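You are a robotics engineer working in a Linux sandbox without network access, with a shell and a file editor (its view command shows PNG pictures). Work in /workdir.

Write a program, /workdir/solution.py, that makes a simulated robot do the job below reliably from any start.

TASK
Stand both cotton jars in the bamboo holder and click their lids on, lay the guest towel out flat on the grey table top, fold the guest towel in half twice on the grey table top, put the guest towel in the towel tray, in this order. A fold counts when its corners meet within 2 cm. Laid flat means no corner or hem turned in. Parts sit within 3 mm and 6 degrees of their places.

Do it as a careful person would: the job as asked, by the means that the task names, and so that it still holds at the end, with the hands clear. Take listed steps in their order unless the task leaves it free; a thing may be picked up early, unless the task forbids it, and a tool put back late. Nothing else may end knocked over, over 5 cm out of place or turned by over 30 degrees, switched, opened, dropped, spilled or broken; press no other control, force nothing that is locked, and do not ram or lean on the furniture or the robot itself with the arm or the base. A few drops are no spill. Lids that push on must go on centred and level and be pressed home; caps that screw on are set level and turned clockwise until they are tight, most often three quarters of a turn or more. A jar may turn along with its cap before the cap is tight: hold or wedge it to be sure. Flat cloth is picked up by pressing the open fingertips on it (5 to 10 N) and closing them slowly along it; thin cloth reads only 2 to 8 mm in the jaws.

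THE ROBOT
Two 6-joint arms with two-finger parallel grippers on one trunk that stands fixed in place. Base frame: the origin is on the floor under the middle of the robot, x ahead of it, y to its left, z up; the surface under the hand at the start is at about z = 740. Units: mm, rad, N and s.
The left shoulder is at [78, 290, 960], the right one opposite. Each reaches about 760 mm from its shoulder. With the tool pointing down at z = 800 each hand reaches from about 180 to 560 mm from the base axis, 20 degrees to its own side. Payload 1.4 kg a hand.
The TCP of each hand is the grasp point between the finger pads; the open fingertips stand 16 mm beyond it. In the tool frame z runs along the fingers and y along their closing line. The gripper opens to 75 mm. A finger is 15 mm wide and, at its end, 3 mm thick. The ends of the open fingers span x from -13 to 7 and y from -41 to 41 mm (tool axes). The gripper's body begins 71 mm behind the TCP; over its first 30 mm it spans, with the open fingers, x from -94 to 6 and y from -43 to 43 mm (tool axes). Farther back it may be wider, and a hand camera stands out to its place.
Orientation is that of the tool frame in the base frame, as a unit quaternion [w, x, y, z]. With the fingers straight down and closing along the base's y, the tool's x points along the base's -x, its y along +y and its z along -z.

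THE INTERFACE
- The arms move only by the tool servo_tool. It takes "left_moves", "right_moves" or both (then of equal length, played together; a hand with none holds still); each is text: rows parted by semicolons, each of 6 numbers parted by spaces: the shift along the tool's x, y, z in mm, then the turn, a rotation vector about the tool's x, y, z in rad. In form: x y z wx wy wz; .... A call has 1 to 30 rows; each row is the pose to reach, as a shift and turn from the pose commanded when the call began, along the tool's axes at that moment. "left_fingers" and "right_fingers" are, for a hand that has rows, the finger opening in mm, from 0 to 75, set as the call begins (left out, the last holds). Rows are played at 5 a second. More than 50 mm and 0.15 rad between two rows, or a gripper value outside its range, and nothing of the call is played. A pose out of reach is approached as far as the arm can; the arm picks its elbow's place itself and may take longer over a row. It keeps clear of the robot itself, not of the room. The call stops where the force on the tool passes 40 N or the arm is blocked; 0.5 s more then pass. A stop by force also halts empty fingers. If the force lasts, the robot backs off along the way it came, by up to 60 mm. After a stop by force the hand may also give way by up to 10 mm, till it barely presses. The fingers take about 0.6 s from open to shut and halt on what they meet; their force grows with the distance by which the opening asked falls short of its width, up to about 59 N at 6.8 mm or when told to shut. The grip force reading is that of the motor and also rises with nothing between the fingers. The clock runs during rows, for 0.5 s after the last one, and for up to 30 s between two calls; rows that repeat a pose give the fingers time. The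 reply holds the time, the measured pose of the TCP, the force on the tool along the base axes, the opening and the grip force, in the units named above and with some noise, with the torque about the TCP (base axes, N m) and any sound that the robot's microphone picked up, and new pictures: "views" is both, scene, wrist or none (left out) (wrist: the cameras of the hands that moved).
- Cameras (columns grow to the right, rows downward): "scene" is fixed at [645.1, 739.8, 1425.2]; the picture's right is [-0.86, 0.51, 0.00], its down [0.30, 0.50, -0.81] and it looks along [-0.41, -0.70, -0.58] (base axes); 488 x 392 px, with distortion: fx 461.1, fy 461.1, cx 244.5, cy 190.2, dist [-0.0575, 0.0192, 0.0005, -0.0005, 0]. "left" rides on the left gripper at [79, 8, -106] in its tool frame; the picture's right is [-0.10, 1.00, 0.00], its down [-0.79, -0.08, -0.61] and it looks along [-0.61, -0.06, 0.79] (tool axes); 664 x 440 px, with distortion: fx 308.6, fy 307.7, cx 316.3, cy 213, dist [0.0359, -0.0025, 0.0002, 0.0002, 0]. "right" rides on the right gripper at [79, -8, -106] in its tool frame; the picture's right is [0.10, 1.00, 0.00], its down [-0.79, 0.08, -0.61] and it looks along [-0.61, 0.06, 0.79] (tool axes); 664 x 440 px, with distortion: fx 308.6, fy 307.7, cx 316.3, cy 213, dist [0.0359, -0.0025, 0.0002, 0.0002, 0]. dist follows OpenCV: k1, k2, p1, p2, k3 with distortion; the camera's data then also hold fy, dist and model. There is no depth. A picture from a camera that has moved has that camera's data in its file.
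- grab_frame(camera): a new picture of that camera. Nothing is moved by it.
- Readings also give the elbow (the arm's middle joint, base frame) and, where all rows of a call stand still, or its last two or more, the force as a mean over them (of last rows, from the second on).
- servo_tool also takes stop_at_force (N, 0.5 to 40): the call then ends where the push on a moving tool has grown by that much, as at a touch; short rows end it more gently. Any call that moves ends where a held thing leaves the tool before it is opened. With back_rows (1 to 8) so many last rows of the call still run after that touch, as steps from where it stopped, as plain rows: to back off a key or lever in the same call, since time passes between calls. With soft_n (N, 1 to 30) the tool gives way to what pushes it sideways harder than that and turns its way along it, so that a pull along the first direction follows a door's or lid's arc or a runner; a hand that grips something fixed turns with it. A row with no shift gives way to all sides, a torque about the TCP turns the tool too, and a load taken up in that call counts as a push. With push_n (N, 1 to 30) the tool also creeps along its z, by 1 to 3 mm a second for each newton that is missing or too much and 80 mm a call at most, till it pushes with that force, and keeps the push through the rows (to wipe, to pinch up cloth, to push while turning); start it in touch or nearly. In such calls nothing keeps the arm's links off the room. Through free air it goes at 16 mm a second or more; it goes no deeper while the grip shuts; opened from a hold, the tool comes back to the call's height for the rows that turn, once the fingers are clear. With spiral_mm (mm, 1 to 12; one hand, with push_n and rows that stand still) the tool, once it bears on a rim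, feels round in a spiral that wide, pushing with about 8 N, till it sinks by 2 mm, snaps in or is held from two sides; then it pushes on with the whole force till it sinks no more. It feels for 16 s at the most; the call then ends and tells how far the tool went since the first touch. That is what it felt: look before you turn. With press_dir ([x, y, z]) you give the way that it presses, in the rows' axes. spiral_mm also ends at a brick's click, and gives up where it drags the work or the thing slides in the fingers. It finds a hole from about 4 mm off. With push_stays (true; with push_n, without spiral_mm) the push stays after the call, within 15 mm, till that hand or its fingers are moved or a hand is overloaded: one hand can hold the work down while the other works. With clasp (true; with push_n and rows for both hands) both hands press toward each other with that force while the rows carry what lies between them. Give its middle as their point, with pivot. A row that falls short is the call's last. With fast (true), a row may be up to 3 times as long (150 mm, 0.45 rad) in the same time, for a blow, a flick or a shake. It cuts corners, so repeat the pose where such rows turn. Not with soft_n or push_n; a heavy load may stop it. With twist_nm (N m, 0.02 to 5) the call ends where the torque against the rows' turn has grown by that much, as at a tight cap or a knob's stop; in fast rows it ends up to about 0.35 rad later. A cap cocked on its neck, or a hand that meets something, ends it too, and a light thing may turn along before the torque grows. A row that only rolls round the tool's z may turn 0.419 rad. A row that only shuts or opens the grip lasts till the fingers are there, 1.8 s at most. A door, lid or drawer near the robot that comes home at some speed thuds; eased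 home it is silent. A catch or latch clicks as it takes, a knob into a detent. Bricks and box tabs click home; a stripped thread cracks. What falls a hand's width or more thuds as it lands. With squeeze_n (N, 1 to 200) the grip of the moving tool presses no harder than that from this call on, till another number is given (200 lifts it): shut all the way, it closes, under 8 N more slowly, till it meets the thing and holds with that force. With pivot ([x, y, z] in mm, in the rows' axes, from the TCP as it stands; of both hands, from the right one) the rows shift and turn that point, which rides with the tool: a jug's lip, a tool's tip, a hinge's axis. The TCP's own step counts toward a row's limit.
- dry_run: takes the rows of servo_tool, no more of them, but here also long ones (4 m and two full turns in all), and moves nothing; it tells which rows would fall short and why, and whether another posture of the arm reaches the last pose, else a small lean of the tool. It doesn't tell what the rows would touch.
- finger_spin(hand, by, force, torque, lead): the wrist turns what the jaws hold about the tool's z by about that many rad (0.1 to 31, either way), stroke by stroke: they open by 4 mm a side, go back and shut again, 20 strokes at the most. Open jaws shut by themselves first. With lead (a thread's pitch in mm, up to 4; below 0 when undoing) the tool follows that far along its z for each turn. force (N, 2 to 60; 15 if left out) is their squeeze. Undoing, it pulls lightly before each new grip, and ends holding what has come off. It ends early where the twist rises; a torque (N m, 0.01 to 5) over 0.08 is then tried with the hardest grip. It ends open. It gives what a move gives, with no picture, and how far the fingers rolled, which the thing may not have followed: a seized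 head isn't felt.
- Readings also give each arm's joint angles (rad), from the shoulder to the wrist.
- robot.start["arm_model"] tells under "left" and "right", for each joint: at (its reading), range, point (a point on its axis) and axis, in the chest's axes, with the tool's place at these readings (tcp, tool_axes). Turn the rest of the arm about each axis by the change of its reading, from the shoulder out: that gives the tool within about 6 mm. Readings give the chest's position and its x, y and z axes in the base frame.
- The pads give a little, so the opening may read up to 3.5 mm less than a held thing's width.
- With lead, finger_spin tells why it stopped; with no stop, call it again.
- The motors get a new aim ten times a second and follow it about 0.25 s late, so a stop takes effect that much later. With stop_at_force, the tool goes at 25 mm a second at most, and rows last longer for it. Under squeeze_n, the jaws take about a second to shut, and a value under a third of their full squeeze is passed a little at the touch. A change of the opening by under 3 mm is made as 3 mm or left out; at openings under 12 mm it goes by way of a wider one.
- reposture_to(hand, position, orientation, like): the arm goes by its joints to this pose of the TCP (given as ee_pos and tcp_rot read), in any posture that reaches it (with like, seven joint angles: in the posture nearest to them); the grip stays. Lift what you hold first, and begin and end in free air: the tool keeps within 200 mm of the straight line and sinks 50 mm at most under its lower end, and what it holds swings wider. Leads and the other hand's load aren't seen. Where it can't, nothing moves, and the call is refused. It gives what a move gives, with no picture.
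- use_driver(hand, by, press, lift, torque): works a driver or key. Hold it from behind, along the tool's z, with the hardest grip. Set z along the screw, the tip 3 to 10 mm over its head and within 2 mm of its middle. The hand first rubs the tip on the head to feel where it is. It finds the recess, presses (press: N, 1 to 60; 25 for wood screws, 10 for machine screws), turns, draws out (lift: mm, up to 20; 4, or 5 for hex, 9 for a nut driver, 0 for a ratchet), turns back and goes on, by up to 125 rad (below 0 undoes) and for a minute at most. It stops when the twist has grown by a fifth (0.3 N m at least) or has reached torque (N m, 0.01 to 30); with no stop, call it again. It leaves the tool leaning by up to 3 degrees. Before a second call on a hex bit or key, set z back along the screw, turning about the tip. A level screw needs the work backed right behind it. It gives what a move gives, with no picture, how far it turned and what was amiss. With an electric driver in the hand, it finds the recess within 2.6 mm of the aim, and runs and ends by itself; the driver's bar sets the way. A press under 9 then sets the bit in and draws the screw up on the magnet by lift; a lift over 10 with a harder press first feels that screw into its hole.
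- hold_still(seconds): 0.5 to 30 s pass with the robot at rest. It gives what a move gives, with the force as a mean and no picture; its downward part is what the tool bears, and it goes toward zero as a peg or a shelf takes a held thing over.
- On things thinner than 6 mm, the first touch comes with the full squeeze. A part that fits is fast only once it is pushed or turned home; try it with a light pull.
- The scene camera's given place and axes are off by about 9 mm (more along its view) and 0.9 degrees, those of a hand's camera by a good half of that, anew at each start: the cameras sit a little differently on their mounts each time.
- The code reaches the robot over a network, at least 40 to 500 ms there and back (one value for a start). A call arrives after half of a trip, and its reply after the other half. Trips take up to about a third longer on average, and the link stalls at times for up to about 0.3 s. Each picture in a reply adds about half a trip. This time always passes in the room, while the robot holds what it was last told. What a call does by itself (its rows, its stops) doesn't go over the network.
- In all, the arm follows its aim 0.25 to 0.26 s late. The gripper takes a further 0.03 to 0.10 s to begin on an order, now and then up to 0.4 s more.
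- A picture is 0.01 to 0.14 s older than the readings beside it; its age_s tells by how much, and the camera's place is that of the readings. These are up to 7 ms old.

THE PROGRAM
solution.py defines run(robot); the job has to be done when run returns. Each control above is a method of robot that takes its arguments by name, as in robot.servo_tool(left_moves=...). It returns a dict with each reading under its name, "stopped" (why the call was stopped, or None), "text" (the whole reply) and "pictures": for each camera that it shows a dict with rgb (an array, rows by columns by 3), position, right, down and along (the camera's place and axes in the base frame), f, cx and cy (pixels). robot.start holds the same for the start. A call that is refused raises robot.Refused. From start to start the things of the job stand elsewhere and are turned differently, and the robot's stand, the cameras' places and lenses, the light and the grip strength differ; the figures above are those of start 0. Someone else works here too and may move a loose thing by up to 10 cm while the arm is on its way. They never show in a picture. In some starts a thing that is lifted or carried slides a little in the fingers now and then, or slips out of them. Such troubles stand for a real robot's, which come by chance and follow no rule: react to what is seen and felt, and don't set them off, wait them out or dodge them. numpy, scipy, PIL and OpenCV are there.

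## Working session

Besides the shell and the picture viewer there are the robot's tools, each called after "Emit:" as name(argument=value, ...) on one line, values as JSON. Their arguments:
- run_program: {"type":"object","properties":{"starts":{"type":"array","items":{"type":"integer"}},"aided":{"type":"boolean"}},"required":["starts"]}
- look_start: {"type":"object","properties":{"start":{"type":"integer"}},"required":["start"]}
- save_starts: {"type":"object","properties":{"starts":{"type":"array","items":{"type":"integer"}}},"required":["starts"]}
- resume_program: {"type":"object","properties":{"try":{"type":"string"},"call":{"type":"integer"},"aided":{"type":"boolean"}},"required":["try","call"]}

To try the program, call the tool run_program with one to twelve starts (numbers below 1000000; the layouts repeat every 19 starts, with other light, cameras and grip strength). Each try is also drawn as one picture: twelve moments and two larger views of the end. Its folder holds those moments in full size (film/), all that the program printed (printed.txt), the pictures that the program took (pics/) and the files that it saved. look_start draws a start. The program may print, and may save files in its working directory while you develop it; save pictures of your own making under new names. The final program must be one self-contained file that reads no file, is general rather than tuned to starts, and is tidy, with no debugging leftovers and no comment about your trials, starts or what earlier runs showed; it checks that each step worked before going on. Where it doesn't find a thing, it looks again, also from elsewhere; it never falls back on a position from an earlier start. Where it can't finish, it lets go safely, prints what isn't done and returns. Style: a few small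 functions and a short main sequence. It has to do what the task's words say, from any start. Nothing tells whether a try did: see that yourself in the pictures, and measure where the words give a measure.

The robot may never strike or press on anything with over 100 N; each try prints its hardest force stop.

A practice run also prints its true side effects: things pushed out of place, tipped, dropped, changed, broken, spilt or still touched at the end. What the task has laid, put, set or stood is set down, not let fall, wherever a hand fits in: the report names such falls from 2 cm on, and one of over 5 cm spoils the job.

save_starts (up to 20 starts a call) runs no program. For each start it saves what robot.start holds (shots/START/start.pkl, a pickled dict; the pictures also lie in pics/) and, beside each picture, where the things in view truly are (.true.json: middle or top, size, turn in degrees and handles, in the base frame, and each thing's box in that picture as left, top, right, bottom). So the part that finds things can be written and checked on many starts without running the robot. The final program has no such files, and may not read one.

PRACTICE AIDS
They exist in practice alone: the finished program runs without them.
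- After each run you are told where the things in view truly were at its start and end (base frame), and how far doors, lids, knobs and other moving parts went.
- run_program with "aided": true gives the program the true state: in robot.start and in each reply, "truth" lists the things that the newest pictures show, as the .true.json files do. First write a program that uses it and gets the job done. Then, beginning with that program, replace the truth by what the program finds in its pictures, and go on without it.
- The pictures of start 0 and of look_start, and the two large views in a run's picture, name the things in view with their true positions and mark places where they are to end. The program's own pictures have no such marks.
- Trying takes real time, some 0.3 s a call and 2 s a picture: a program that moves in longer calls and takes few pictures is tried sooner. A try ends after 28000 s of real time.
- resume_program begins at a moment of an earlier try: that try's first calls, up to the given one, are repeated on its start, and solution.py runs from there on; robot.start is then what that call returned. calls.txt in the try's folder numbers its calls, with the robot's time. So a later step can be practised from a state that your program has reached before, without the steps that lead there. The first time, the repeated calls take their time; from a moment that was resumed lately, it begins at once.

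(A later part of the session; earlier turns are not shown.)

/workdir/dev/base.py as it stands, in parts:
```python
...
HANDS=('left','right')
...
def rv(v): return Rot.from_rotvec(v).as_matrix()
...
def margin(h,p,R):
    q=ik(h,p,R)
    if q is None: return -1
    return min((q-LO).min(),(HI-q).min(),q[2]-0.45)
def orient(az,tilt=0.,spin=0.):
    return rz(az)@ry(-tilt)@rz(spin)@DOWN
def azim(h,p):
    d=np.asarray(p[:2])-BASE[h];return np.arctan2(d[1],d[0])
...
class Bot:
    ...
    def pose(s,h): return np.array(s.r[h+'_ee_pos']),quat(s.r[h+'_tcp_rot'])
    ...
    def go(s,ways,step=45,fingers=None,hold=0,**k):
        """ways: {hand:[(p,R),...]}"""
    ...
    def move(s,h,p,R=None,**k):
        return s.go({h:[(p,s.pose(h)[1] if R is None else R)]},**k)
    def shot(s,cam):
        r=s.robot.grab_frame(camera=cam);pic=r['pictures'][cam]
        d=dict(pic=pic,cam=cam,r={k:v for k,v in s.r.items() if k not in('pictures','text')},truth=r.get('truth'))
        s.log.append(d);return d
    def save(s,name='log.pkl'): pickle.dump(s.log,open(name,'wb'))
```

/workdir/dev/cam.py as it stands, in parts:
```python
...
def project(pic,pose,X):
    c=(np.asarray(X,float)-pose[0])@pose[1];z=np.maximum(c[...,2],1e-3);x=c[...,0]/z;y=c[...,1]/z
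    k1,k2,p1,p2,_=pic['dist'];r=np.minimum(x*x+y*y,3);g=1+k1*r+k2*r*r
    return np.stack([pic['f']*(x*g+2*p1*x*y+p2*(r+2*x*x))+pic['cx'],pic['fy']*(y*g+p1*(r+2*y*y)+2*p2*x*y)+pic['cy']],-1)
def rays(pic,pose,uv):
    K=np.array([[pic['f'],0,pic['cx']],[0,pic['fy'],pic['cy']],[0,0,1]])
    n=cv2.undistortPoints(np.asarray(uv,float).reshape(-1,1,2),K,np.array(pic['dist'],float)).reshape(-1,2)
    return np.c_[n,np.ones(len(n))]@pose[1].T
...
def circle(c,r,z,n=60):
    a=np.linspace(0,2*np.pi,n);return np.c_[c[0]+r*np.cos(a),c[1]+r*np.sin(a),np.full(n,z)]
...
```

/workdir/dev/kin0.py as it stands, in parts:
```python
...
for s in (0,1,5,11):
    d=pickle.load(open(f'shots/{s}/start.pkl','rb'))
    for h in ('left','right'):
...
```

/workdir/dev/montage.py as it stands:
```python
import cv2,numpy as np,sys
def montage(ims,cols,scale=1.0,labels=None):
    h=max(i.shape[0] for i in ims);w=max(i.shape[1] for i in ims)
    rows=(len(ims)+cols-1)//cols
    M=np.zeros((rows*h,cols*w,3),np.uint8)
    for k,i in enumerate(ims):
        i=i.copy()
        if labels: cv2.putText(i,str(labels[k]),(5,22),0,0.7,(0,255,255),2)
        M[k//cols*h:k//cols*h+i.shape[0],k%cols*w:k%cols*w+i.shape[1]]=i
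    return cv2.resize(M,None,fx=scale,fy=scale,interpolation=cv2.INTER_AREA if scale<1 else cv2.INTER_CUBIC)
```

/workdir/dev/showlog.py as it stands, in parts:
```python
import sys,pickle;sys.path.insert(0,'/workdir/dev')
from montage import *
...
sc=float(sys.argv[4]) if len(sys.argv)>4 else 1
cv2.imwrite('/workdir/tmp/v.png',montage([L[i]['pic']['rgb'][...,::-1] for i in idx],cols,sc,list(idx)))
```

```bash
cd /workdir; cat > dev/gripfit.py <<'E'
import sys;sys.path.insert(0,'/workdir/dev')
from cam import *
from montage import *
from scipy.ndimage import map_coordinates
from scipy.optimize import least_squares
from scipy.sparse import lil_matrix
np.set_printoptions(precision=2)
NOM={'left':(np.array([79.5,7.9,-105.7]),rv([-0.496,-0.548,1.602])),'right':(np.array([79.5,-7.9,-105.7]),rv([-0.533,-0.484,1.416]))}
def mount(h,m): return NOM[h][0]+m[:3],NOM[h][1]@rv(m[3:]*0.01)
L=pickle.load(open('runs/003_start0/log.pkl','rb'));pic0=L[6]['pic']
A=[(72,610),(122,530),(437,232),(519,121),(531,121),(548,175),(553,300),(547,700)]
B=[(1097,565),(1030,150),(1031,85),(1044,70),(1052,73),(1142,175),(1430,378),(1462,408),(1640,625)]
YA=[-62,-60,-43,-40.5,-37.5,-37.5,-37.5,-37.5];YB=[37.5,37.5,37.5,37.5,40.5,43,58,60,62]
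def lift(P,Y):
    d=rays(pic0,NOM['left'],(np.array(P)+.5)/3-.5+[60,140]);c=NOM['left'][0]
    return c+d*((np.array(Y)-c[1])/d[:,1])[:,None]
V=np.vstack([lift(A,YA),lift(B,YB)]);side=np.r_[-np.ones(8),np.ones(9)]
print(V)
segs=[(i,i+1) for i in range(7)]+[(i,i+1) for i in range(8,16)]
def samples(V0):
    W=[]
    for a,b in segs:
        n=max(1,int(np.linalg.norm(np.diff(project(pic0,NOM['left'],V0[[a,b]]),axis=0))/5))
        for t in (np.arange(n)+.5)/n: W.append((a,b,t))
    W=np.array(W);return W[:,0].astype(int),W[:,1].astype(int),W[:,2:]
ia,ib,tt=samples(V)
def pts(V,h,op):
    U=V.copy();U[:,1]-=side*(75-op)/2
    if h=='right':U[:,1]*=-1
    return U[ia]*(1-tt)+U[ib]*tt,U[ib]-U[ia]
def proj(V,h,op,m,pic):
    X,T=pts(V,h,op);M=mount(h,m);u=project(pic,M,X);t=project(pic,M,X+T*0.01)-u
    t/=np.linalg.norm(t,axis=1,keepdims=True);n=np.c_[t[:,1],-t[:,0]]*(1 if h=='left' else -1)
    return u,n
def samp(g,u): return map_coordinates(g,[u[...,1],u[...,0]],order=1,mode='nearest')
def gray(pic): return cv2.GaussianBlur(pic['rgb'].max(2).astype(np.float32),(0,0),0.8)
def coarse(g,V,h,op,pic):
    g=np.log(cv2.GaussianBlur(g,(0,0),1.5)+10);best=(-1,)
    S=np.stack(np.meshgrid(np.arange(-50,51,2),np.arange(-50,51,2)),-1).reshape(-1,1,2)
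    for dz in np.arange(-18,19,3):
      for ro in (-2.5,0,2.5):
        m=np.r_[NOM[h][1][:,2]*dz,0,0,ro];u,n=proj(V,h,op,m,pic);u=u[::3];n=n[::3]
        sc=np.clip(samp(g,u+S+3*n)-samp(g,u+S-3*n),-.3,.5).mean(1);k=sc.argmax()
        if sc[k]>best[0]: best=(sc[k],m,S[k,0])
    m=best[1].copy();m[:3]-=NOM[h][1][:,:2]@best[2]*110/308
    return m
def edges(g,u,n,w):
    o=np.arange(-w,w+.1,.25);P=samp(g,u[:,None]+o[None,:,None]*n[:,None])
    D=P[:,4:]-P[:,:-4];k=D.argmax(1);s=D[np.arange(len(k)),k]
    return u+n*o[2:-2][k][:,None],(s>4)&(k>0)&(k<D.shape[1]-1)
obs=[];keys=[]
for s in range(40):
    d=pickle.load(open(f'shots/{s}/start.pkl','rb'))
    for h in HANDS: keys.append((s,h));obs.append([len(keys)-1,h,75,d['pictures'][h]])
obs.append([0,'left',75,L[6]['pic']])
L4=pickle.load(open('runs/004_start0/log.pkl','rb'))
obs.append([0,'left',36,L4[0]['pic']]);obs.append([0,'left',0,L4[4]['pic']])
G=[gray(o[3]) for o in obs]
M=np.array([coarse(G[i],V,obs[i][1],75,obs[i][3]) for i in range(80)])
V0=V.copy()
for it,w in enumerate((8,6,4,3,2.5,2.5,2.5)):
    E=[]
    for o,g in zip(obs,G):
        u,n=proj(V,o[1],o[2],M[o[0]],o[3]);e,ok=edges(g,u,n,w+(4 if o[2]<75 and it<3 else 0))
        if o[2]<75: ok&=~np.isin(ia,[4,5,6,8,9,10]) if o[2]==0 else (u[:,1]<325)
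        E.append((e,n,ok*(3 if o[2]<75 else 1)))
    def res(x):
        V=x[:51].reshape(-1,3);M=x[51:].reshape(-1,6);r=[]
        for o,(e,n,ok) in zip(obs,E):
            u=project(o[3],mount(o[1],M[o[0]]),pts(V,o[1],o[2])[0]);r.append(((u-e)*n).sum(1)*ok/0.3)
        r.append((M/[4,4,4,1,1,1]).ravel()*.7);r.append((V-V0).ravel()/12)
        r.append((V[[4,5,6,7,8,9,10,11],1]-V0[[4,5,6,7,8,9,10,11],1])/0.3)
        return np.concatenate(r)
    x=np.r_[V.ravel(),M.ravel()];N=len(ia);r=res(x);S=lil_matrix((len(r),len(x)))
    for j,o in enumerate(obs): S[j*N:(j+1)*N,:51]=1;S[j*N:(j+1)*N,51+6*o[0]:57+6*o[0]]=1
    k=len(obs)*N
    for j in range(480): S[k+j,51+j]=1
    S[k+480:,:51]=1
    from scipy.optimize._numdiff import approx_derivative,group_columns
    gr=group_columns(S)
    for _ in range(4):
        r=res(x);J=approx_derivative(res,x,method='2-point',abs_step=1e-4,sparsity=(S,gr)).tocsr();wt=np.ones(len(r));wt[:k]=1/(1+(r[:k]/(w*.8))**2)
        H=(J.T@J.multiply(wt[:,None])).toarray();x=x-np.linalg.solve(H,J.T@(wt*r))
    V=x[:51].reshape(-1,3);M=x[51:].reshape(-1,6);r=res(x)[:k]*.3
    print(it,np.median(np.abs(r[r!=0])),M[::2].mean(0),M[1::2].mean(0),M.std(0))
print(V)
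pickle.dump((V,M),open('tmp/grip.pkl','wb'))
ims=[]
for j in (0,8,12,19,81,82):
    o=obs[j];im=o[3]['rgb'][...,::-1].copy();u,_=proj(V,o[1],o[2],M[o[0]],o[3])
    for p in u: cv2.circle(im,tuple((p*16).astype(int)),12,(0,0,255),-1,cv2.LINE_AA,4)
    ims.append(im[130:])
cv2.imwrite('tmp/v.png',montage(ims,3))
print(np.median(np.abs(r.reshape(-1,N)),axis=1))
E
time python3 dev/gripfit.py
```

```text
[[  6.5  -62.   -60.11]
 [  8.77 -60.   -53.69]
 [  8.3  -43.   -10.32]
 [  4.35 -40.5   23.35]
 [  5.9  -37.5   20.39]
 [ -4.84 -37.5   20.7 ]
 [-19.61 -37.5    6.04]
 [-53.89 -37.5  -41.6 ]
 [-27.22  37.5  -41.28]
 [  3.3   37.5    4.84]
 [ 12.47  37.5    7.31]
 [ 17.94  37.5    1.58]
 [ 13.47  40.5    8.35]
 [ 16.69  43.   -21.23]
 [ 14.4   58.   -50.39]
 [ 12.67  60.   -52.35]
 [ 10.67  62.   -70.25]]
0 0.17260850765629224 [ 0.19 -0.87 -0.4  -0.04  0.22  0.04] [ 0.25  0.7   0.27  0.07  0.2  -0.18] [4.17 2.47 4.56 0.66 0.67 0.57]
1 0.14812915844240238 [-0.15 -0.91 -0.77 -0.01  0.49  0.24] [ 0.    0.94 -0.12  0.04 -0.21 -0.3 ] [4.17 2.94 4.55 0.63 0.75 0.61]
2 0.11700140132629488 [ 0.08 -0.54 -0.47  0.    0.24 -0.1 ] [0.25 0.47 0.23 0.01 0.1  0.  ] [4.15 2.69 4.54 0.61 0.65 0.56]
3 0.15927686748404885 [ 0.26 -0.61 -0.17  0.05  0.16 -0.12] [0.42 0.44 0.68 0.01 0.26 0.  ] [4.17 2.66 4.57 0.6  0.57 0.55]
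4 0.11735937366458415 [ 0.08 -0.69 -0.62  0.03  0.26  0.22] [ 0.24  0.5   0.18  0.01  0.17 -0.34] [4.19 2.93 4.56 0.6  0.58 0.62]
5 0.12709825023154409 [-0.12 -0.66 -0.74 -0.02  0.09 -0.2 ] [ 0.08  0.58  0.04 -0.06  0.28  0.11] [4.18 2.52 4.57 0.59 0.63 0.56]
6 0.10914056561299292 [ 0.03 -0.52 -0.56 -0.    0.18 -0.12] [ 0.18  0.27  0.22 -0.02  0.29 -0.03] [4.18 2.78 4.57 0.58 0.63 0.56]
[[  7.32 -60.44 -58.52]
 [  7.38 -60.4  -54.7 ]
 [  7.38 -43.31 -13.78]
 [  6.92 -35.52  32.15]
 [  1.95 -37.28  16.23]
 [ -5.73 -37.22  15.69]
 [-18.36 -37.36   2.39]
 [-38.17 -38.19 -22.15]
 [-24.67  36.77 -21.63]
 [ -6.01  37.54  13.75]
 [  9.77  38.13  17.6 ]
 [  8.48  37.7   25.2 ]
 [  8.12  40.79   0.92]
 [  8.08  44.29 -14.99]
 [  8.17  58.54 -49.19]
 [  6.44  60.72 -52.58]
 [  5.57  61.35 -84.65]]
[0.05 0.08 0.04 0.05 0.02 0.03 0.05 0.05 0.03 0.02 0.05 0.02 0.05 0.04 0.06 0.08 0.03 0.06 0.02 0.06 0.04 0.04 0.02 0.03 0.03 0.07 0.05 0.05 0.06 0.05 0.03 0.03 0.01 0.03 0.06 0.05 0.06 0.05 0.03
 0.07 0.02 0.03 0.07 0.03 0.04 0.04 0.02 0.03 0.04 0.03 0.03 0.07 0.02 0.05 0.06 0.05 0.03 0.03 0.05 0.05 0.04 0.05 0.03 0.04 0.02 0.03 0.02 0.03 0.02 0.08 0.01 0.03 0.07 0.08 0.03 0.04 0.03 0.04
 0.03 0.06 0.07 1.07 0.  ]
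real	0m54.938s
user	0m50.420s
sys	0m4.615s
```

View /workdir/tmp/v.png

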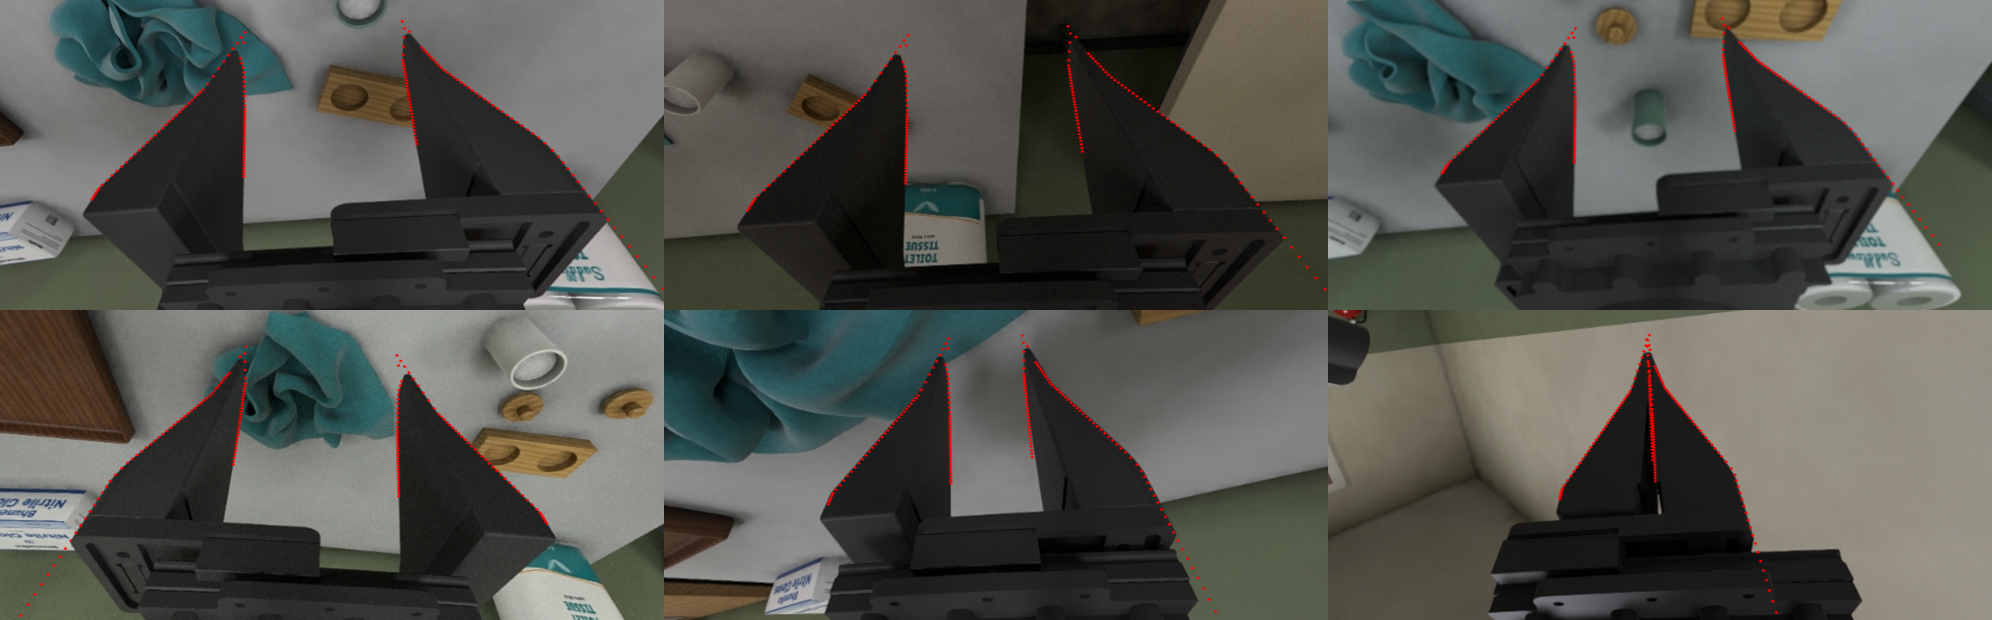

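```bash
cd /workdir; python3 - <<'E'
s=open('dev/gripfit.py').read()
a=s.index("V=np.vstack([lift");b=s.index("def samples")
s=s[:a]+'''F=np.array([[7.3,60.5,-59],[7.3,60.5,-53.5],[7.3,43.3,-13.5],[7.3,40.3,16],[7.3,37.5,16],[-5.7,37.5,16],[-18.4,37.5,2.4],[-44,37.5,-30]])
def full(F): return np.vstack([F*[1,-1,1],F[::-1]])
V=full(F);side=np.r_[-np.ones(8),np.ones(8)]
segs=[(i,i+1) for i in range(7)]+[(i,i+1) for i in range(8,15)]
'''+s[b:]
s=s.replace("n=max(1,int(","n=max(2,int(").replace("(np.arange(n)+.5)/n: W","((np.arange(n)+.5)/n if n>2 else [.4,.6]): W")
s=s.replace("V=x[:51].reshape(-1,3)","V=full(x[:24].reshape(-1,3))").replace("x[51:]","x[24:]").replace(":51]",":24]").replace("51+","24+").replace("57+","30+")
s=s.replace("x=np.r_[V.ravel(),M.ravel()]","x=np.r_[V[:7:-1].ravel(),M.ravel()]")
s=s.replace("r.append((V-V0).ravel()/12)","r.append((V-V0).ravel()/1.0);r.append((V[[0,7,3,4],2]-V0[[0,7,3,4],2])/.03)")
s=s.replace("[4,5,6,8,9,10]","[3,4,5,6,8,9,10,11]").replace("(8,6,4,3,2.5,2.5,2.5)","(8,5,3,2.5,2.5)")
s=s.replace("M=np.array([coarse(G[i],V,obs[i][1],75,obs[i][3]) for i in range(80)])","M=pickle.load(open('tmp/grip.pkl','rb'))[1]")
s=s.replace("ims.append(im[130:])","ims.append(cv2.resize(im[150:300,180:500],None,fx=2,fy=2,interpolation=cv2.INTER_CUBIC))")
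s=s.replace("print(V)\nsegs","segs")
open('dev/gripfit.py','w').write(s)
E
time python3 dev/gripfit.py
```

```text
0 0.23025836535971744 [-0.92  0.71  1.8  -0.13 -0.89  0.46] [-0.74 -0.81  2.5  -0.15  1.26 -0.57] [4.05 2.53 4.54 0.65 1.28 0.75]
1 0.18135963770626007 [-0.4  -0.24 -0.62  0.13 -0.25  0.31] [-0.25  0.32  0.1   0.15  0.51 -0.37] [4.02 2.37 4.58 0.64 0.77 0.64]
2 0.1719228369371575 [-0.16 -0.73 -1.46  0.16  0.09  0.25] [-0.04  0.79 -0.7   0.2   0.19 -0.3 ] [4.03 2.61 4.63 0.64 0.65 0.61]
3 0.1778988418084506 [-0.03 -0.91 -1.56  0.17  0.21  0.21] [ 0.09  0.94 -0.78  0.2   0.09 -0.27] [4.03 2.7  4.65 0.63 0.62 0.6 ]
4 0.1833033756253341 [-0.03 -0.96 -1.54  0.16  0.25  0.2 ] [ 0.1   0.97 -0.76  0.19  0.07 -0.26] [4.04 2.7  4.65 0.63 0.63 0.6 ]
[[ 12.38 -56.16 -58.99]
 [  7.96 -58.36 -50.69]
 [  6.38 -44.55 -13.15]
 [  5.35 -40.18  16.  ]
 [  4.15 -37.86  15.99]
 [ -5.6  -37.62  15.32]
 [-17.79 -37.53   1.31]
 [-44.47 -39.08 -30.  ]
 [-44.47  39.08 -30.  ]
 [-17.79  37.53   1.31]
 [ -5.6   37.62  15.32]
 [  4.15  37.86  15.99]
 [  5.35  40.18  16.  ]
 [  6.38  44.55 -13.15]
 [  7.96  58.36 -50.69]
 [ 12.38  56.16 -58.99]]
[0.22 0.07 0.06 0.15 0.04 0.08 0.06 0.22 0.01 0.2  0.08 0.2  0.2  0.2  0.13 0.07 0.2  0.1  0.03 0.14 0.13 0.09 0.14 0.2  0.07 0.17 0.05 0.07 0.23 0.12 0.04 0.22 0.02 0.07 0.13 0.05 0.19 0.05 0.19
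 0.03 0.04 0.14 0.21 0.18 0.04 0.21 0.02 0.03 0.21 0.04 0.04 0.2  0.07 0.04 0.21 0.08 0.04 0.18 0.07 0.19 0.06 0.07 0.03 0.19 0.18 0.13 0.07 0.2  0.14 0.2  0.01 0.2  0.06 0.2  0.11 0.16 0.01 0.21
 0.15 0.09 0.24 0.85 0.  ]
real	0m6.280s
user	0m6.053s
sys	0m0.372s
```

View /workdir/tmp/v.png

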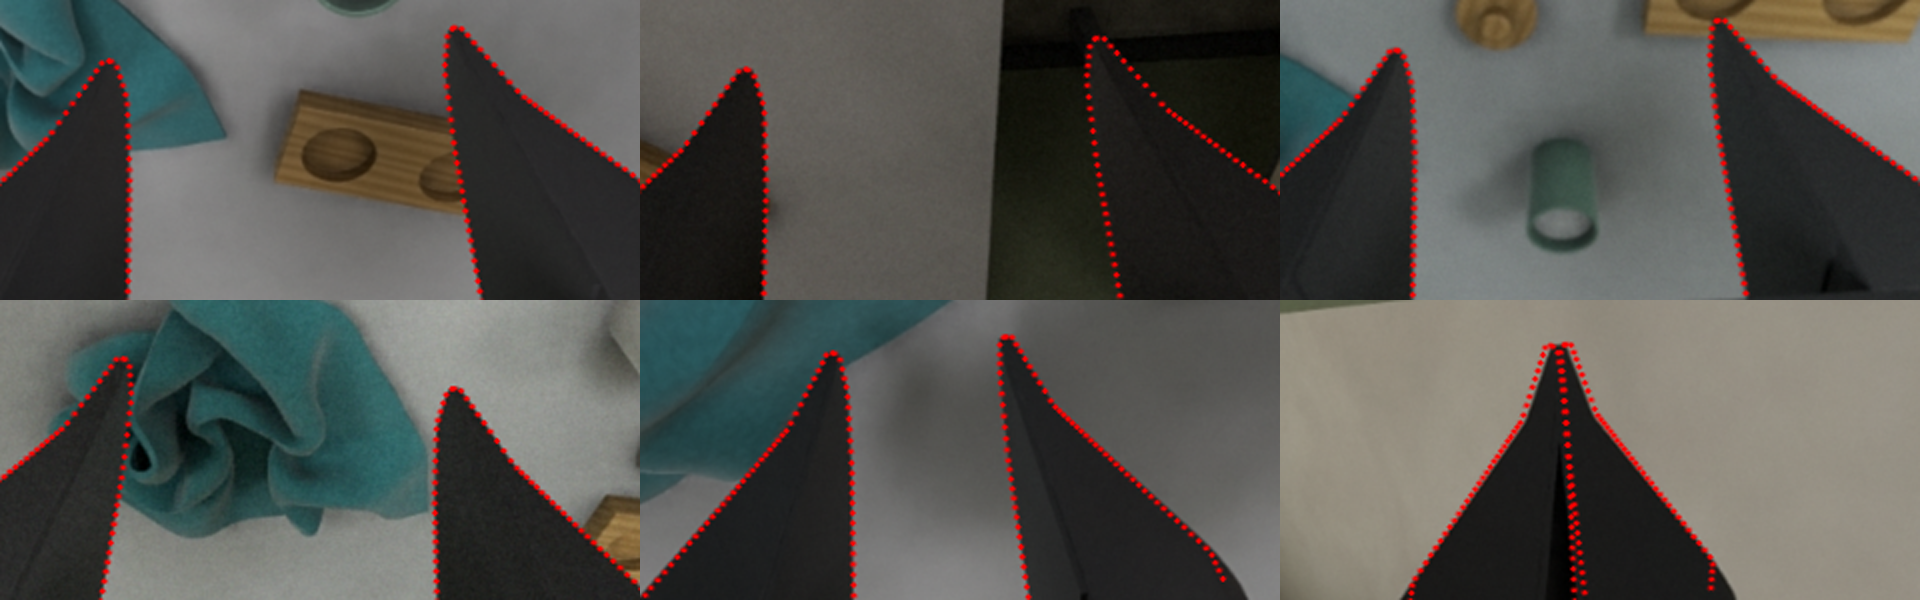

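```bash
cd /workdir; sed -i "s/;obs.append(\[0,'left',0,L4\[4\]\['pic'\]\])//; s/(0,8,12,19,81,82)/(0,8,12,19,81)/; s/(8,5,3,2.5,2.5)/(4,3,2.5,2.5,2.5,2.5)/; s/(M\/\[4,4,4,1,1,1\]).ravel()\*.7/(M\/[4,4,4,.6,.6,.6]).ravel()/" dev/gripfit.py; python3 dev/gripfit.py
```

```text
0 0.16243315342610432 [ 0.12  0.3  -1.31 -0.   -0.52  0.36] [ 0.28 -0.2  -0.44 -0.05  0.78 -0.41] [4.15 2.82 4.6  0.63 0.89 0.67]
1 0.16787163980732345 [ 0.37  0.1  -0.89  0.01 -0.39  0.34] [ 0.55  0.08 -0.09 -0.01  0.6  -0.36] [4.17 2.74 4.61 0.62 0.81 0.64]
2 0.1712674894252877 [ 0.52 -0.33 -1.53  0.   -0.14  0.17] [ 0.67  0.39 -0.72  0.01  0.42 -0.23] [4.19 2.8  4.61 0.61 0.66 0.56]
3 0.16821679273522153 [ 0.53 -0.33 -1.43 -0.01 -0.14  0.18] [ 0.66  0.38 -0.63  0.02  0.43 -0.23] [4.19 2.78 4.62 0.6  0.65 0.57]
4 0.18352519034040338 [ 0.54 -0.35 -1.45  0.01 -0.13  0.18] [ 0.69  0.39 -0.62  0.    0.42 -0.23] [4.19 2.78 4.62 0.59 0.63 0.57]
5 0.17984856760898968 [ 0.55 -0.41 -1.41  0.01 -0.1   0.16] [ 0.71  0.41 -0.57 -0.    0.42 -0.22] [4.2  2.8  4.62 0.58 0.62 0.56]
[[ 11.64 -57.45 -58.99]
 [  6.38 -60.01 -48.8 ]
 [  6.   -45.08 -12.06]
 [  5.83 -40.16  16.  ]
 [  4.55 -37.86  15.99]
 [ -5.07 -37.59  15.19]
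 [-17.5  -37.59   1.37]
 [-45.01 -39.32 -30.  ]
 [-45.01  39.32 -30.  ]
 [-17.5   37.59   1.37]
 [ -5.07  37.59  15.19]
 [  4.55  37.86  15.99]
 [  5.83  40.16  16.  ]
 [  6.    45.08 -12.06]
 [  6.38  60.01 -48.8 ]
 [ 11.64  57.45 -58.99]]
[0.22 0.23 0.07 0.08 0.04 0.03 0.07 0.22 0.02 0.21 0.1  0.23 0.17 0.22 0.06 0.07 0.03 0.03 0.02 0.19 0.22 0.21 0.02 0.22 0.03 0.21 0.22 0.2  0.22 0.11 0.03 0.23 0.   0.05 0.04 0.05 0.2  0.05 0.05
 0.2  0.06 0.03 0.22 0.04 0.02 0.18 0.01 0.04 0.22 0.06 0.02 0.2  0.04 0.03 0.22 0.04 0.02 0.07 0.06 0.06 0.06 0.2  0.03 0.14 0.21 0.07 0.09 0.03 0.22 0.22 0.   0.06 0.16 0.21 0.03 0.04 0.03 0.18
 0.16 0.07 0.2  0.19]
```

```bash
cd /workdir; python3 - <<'E'
import sys,pickle;sys.path.insert(0,'dev')
from montage import *
L=pickle.load(open('runs/003_start0/log.pkl','rb'));L4=pickle.load(open('runs/004_start0/log.pkl','rb'))
def crop(p,x,y,w,h,s): return cv2.resize(p['rgb'][y:y+h,x:x+w,::-1],None,fx=s,fy=s,interpolation=cv2.INTER_CUBIC)
S=lambda s:pickle.load(open(f'shots/{s}/start.pkl','rb'))['pictures']['left']
ims=[L[10]['pic']['rgb'][...,::-1],crop(L[7]['pic'],250,30,150,110,4),crop(L[8]['pic'],240,60,150,110,4),crop(L4[6]['pic'],440,100,110,80,6),crop(S(2),180,0,150,110,4),crop(L[5]['pic'],170,40,150,110,4)]
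cv2.imwrite('tmp/v.png',montage(ims,3))
E
```

```text
(no output)
```

View /workdir/tmp/v.png

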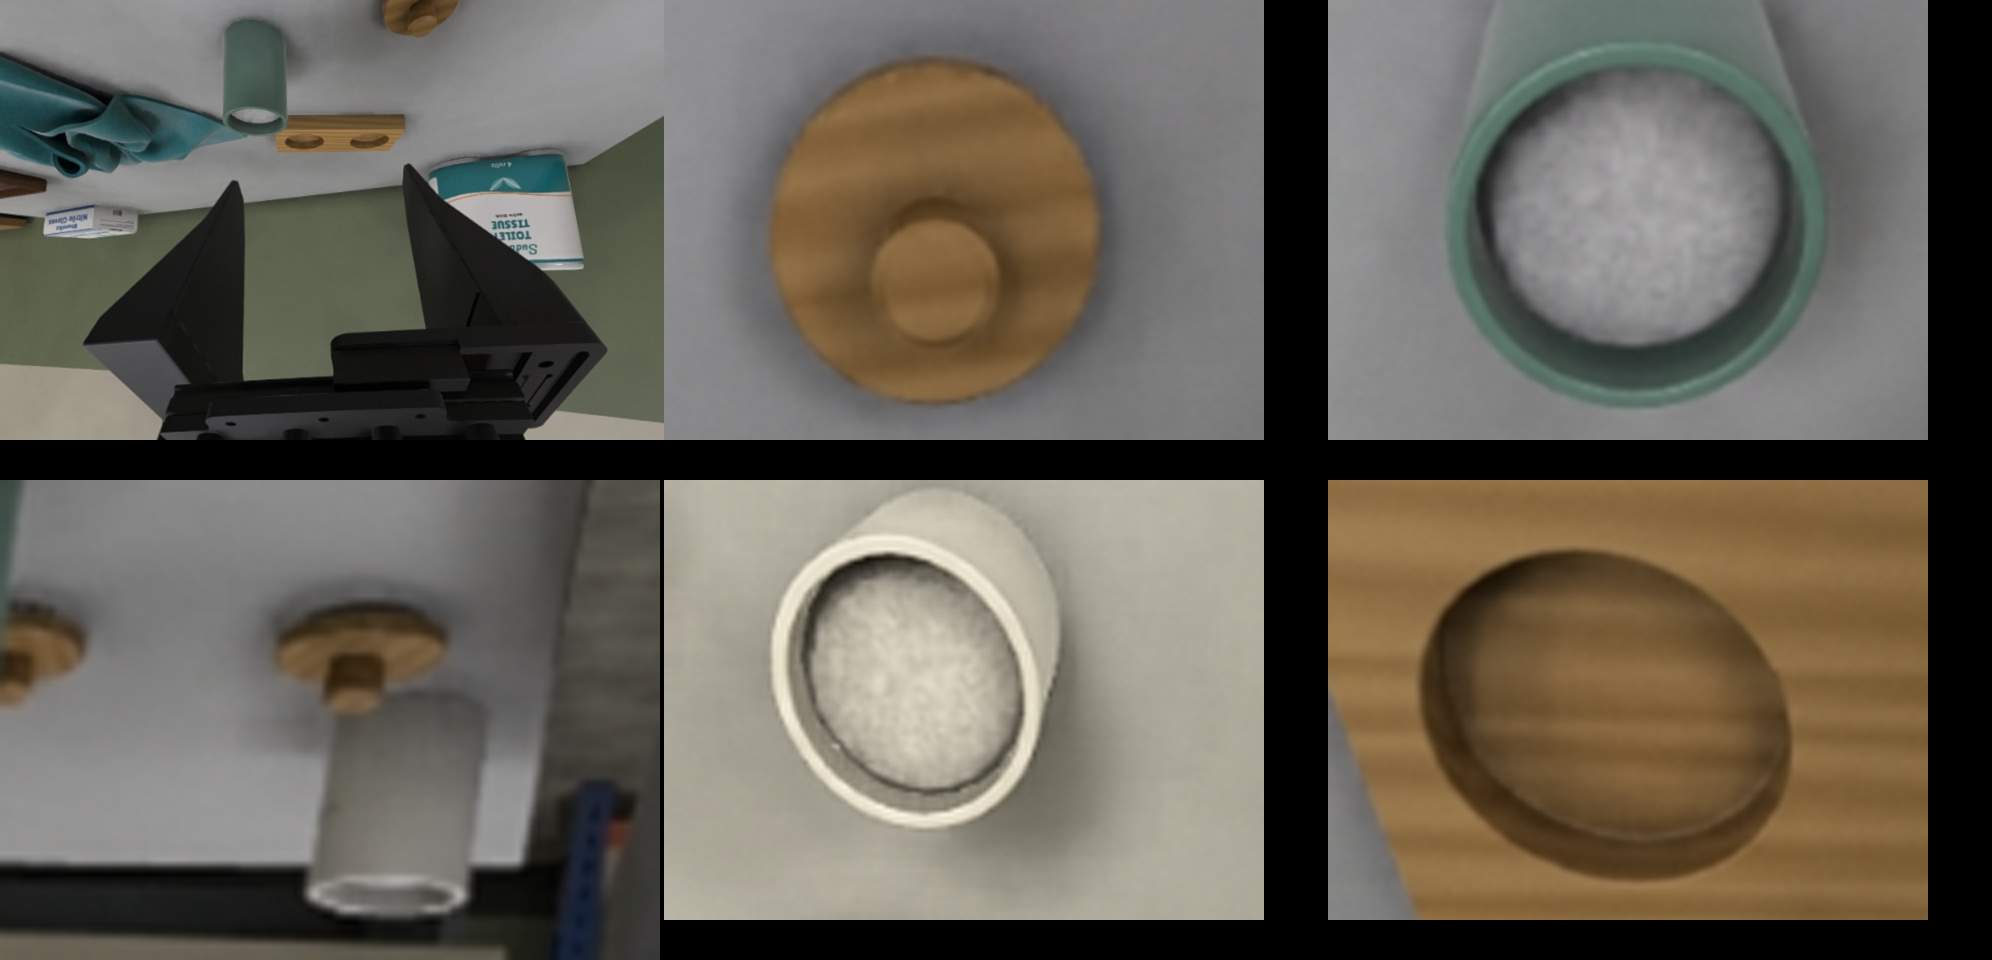

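```bash
cd /workdir; cat > dev/x3.py <<'E'
def things(r,name): return [t for t in r['truth'] if t['name']==name]
def view_pose(h,T,d,tilt,spin=0):
    az=azim(h,T);R=orient(az+spin,np.radians(tilt))
    dirc=np.array([-np.sin(0.33),0,np.cos(0.33)])
    return np.array(T)-R@(np.array([79,0,-106])+d*dirc),R
def run(robot):
    b=Bot(robot);t0=time.time()
    tr=robot.start['truth'];rng=np.random.default_rng(1)
    H=np.array(things(robot.start,'bamboo holder')[0]['centre'])
    Y=np.array([388,-475,752.])
    b.log+=[dict(pic=robot.start['pictures'][c],cam=c,r={k:v for k,v in b.r.items() if k not in('pictures','text')},truth=tr) for c in ('scene','left','right')]
    b.move('right',[330,-330,960],orient(0))
    for h,other,N in (('left','right',16),('right','left',12)):
        k=0
        while k<N:
            T=(H if h=='left' or k%2 else Y)+np.r_[rng.normal(0,50,2)-[50,0],0]
            p,R=view_pose(h,T,rng.uniform(230,380),rng.uniform(-5,40),rng.uniform(-1,1))
            cam=p+R@[79,0,-106]
            if margin(h,p,R)<0.15 or p[2]<850 or cam[0]<200 or p[1]>330: continue
            k+=1
            b.go({h:[(p,R)]},hold=2)
            b.r=robot.hold_still(seconds=0.5);b.shot(h)
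            if k%8==3:
                for d in ([0,0,20],[0,0,-20],[0,20,0],[0,-40,0],[0,20,0]):
                    b.move(h,b.pose(h)[0]+d,hold=2);b.shot(h)
        b.move(h,[300,400*(1 if h=='left' else -1),960],orient(0))
    b.save()
E
cat dev/base.py dev/x3.py > solution.py
```

```text
(no output)
```

Emit:
run_program(starts=[0,19,38], aided=true)

```text
start 0: the program ran to its end; ended at 165 s after 127 calls; force stops 0; side effects: none; picture: runs/006_start0/film.png
truly, at the start (base frame, mm): bamboo holder middle [527.0, 192.0, 750.0], turned -112.0 degrees; cotton bud jar middle [230.0, 400.0, 775.0], turned 92.0 degrees; cotton pad jar middle [349.0, 171.0, 775.0], turned 56.0 degrees; bamboo lid middle [243.0, 314.0, 754.0], turned -116.0 degrees; bamboo lid middle [349.0, 297.0, 754.0], turned -87.0 degrees; guest towel middle [405.0, -76.0, 758.0], its own corners [[349.0, -105.0, 743.0], [450.0, -182.0, 743.0], [497.0, 75.0, 743.0], [314.0, -78.0, 775.0]], 33% lying open; grey table top top [538.0, -100.0, 740.0], turned -90.0 degrees; tray top [388.0, -475.0, 746.0], turned -90.0 degrees; towel tray middle [388.0, -475.0, 752.0], turned -90.0 degrees
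truly, at the end (base frame, mm): bamboo holder middle [527.0, 192.0, 750.0], turned -112.0 degrees; cotton bud jar middle [230.0, 400.0, 775.0], turned 92.0 degrees; cotton pad jar middle [349.0, 171.0, 775.0], turned 56.0 degrees; bamboo lid middle [243.0, 314.0, 754.0], turned -116.0 degrees; bamboo lid middle [349.0, 297.0, 754.0], turned -87.0 degrees; guest towel middle [405.0, -76.0, 758.0], its own corners [[349.0, -105.0, 743.0], [450.0, -182.0, 743.0], [497.0, 75.0, 743.0], [314.0, -78.0, 775.0]], 33% lying open; grey table top top [538.0, -100.0, 740.0], turned -90.0 degrees; tray top [388.0, -475.0, 746.0], turned -90.0 degrees; towel tray middle [388.0, -475.0, 752.0], turned -90.0 degrees

start 19: the program ran to its end; ended at 173 s after 127 calls; force stops 0; side effects: none; picture: runs/006_start19/film.png
truly, at the start (base frame, mm): bamboo holder middle [527.0, 192.0, 750.0], turned -112.0 degrees; cotton bud jar middle [230.0, 400.0, 775.0], turned 92.0 degrees; cotton pad jar middle [349.0, 171.0, 775.0], turned 56.0 degrees; bamboo lid middle [243.0, 314.0, 754.0], turned -116.0 degrees; bamboo lid middle [349.0, 297.0, 754.0], turned -87.0 degrees; guest towel middle [405.0, -76.0, 758.0], its own corners [[349.0, -105.0, 743.0], [450.0, -182.0, 743.0], [497.0, 75.0, 743.0], [314.0, -78.0, 775.0]], 33% lying open; grey table top top [538.0, -100.0, 740.0], turned -90.0 degrees; tray top [388.0, -475.0, 746.0], turned -90.0 degrees; towel tray middle [388.0, -475.0, 752.0], turned -90.0 degrees
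truly, at the end (base frame, mm): bamboo holder middle [527.0, 192.0, 750.0], turned -112.0 degrees; cotton bud jar middle [230.0, 400.0, 775.0], turned 92.0 degrees; cotton pad jar middle [349.0, 171.0, 775.0], turned 56.0 degrees; bamboo lid middle [243.0, 314.0, 754.0], turned -116.0 degrees; bamboo lid middle [349.0, 297.0, 754.0], turned -87.0 degrees; guest towel middle [405.0, -76.0, 758.0], its own corners [[349.0, -105.0, 743.0], [450.0, -182.0, 743.0], [497.0, 75.0, 743.0], [314.0, -78.0, 775.0]], 33% lying open; grey table top top [538.0, -100.0, 740.0], turned -90.0 degrees; tray top [388.0, -475.0, 746.0], turned -90.0 degrees; towel tray middle [388.0, -475.0, 752.0], turned -90.0 degrees

start 38: the program ran to its end; ended at 183 s after 127 calls; force stops 0; side effects: none; picture: runs/006_start38/film.png
truly, at the start (base frame, mm): bamboo holder middle [527.0, 192.0, 750.0], turned -112.0 degrees; cotton bud jar middle [230.0, 400.0, 775.0], turned 92.0 degrees; cotton pad jar middle [349.0, 171.0, 775.0], turned 56.0 degrees; bamboo lid middle [243.0, 314.0, 754.0], turned -116.0 degrees; bamboo lid middle [349.0, 297.0, 754.0], turned -87.0 degrees; guest towel middle [405.0, -76.0, 758.0], its own corners [[349.0, -105.0, 743.0], [450.0, -182.0, 743.0], [497.0, 75.0, 743.0], [314.0, -78.0, 775.0]], 33% lying open; grey table top top [538.0, -100.0, 740.0], turned -90.0 degrees; tray top [388.0, -475.0, 746.0], turned -90.0 degrees; towel tray middle [388.0, -475.0, 752.0], turned -90.0 degrees
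truly, at the end (base frame, mm): bamboo holder middle [527.0, 192.0, 750.0], turned -112.0 degrees; cotton bud jar middle [230.0, 400.0, 775.0], turned 92.0 degrees; cotton pad jar middle [349.0, 171.0, 775.0], turned 56.0 degrees; bamboo lid middle [243.0, 314.0, 754.0], turned -116.0 degrees; bamboo lid middle [349.0, 297.0, 754.0], turned -87.0 degrees; guest towel middle [405.0, -76.0, 758.0], its own corners [[349.0, -105.0, 743.0], [450.0, -182.0, 743.0], [497.0, 75.0, 743.0], [314.0, -78.0, 775.0]], 33% lying open; grey table top top [538.0, -100.0, 740.0], turned -90.0 degrees; tray top [388.0, -475.0, 746.0], turned -90.0 degrees; towel tray middle [388.0, -475.0, 752.0], turned -90.0 degrees
```

```bash
cd /workdir; ls -la --time-style=full-iso runs/005*/log.pkl runs/005*/film.png
```

```text
ls: cannot access 'runs/005*/log.pkl': No such file or directory
ls: cannot access 'runs/005*/film.png': No such file or directory
```

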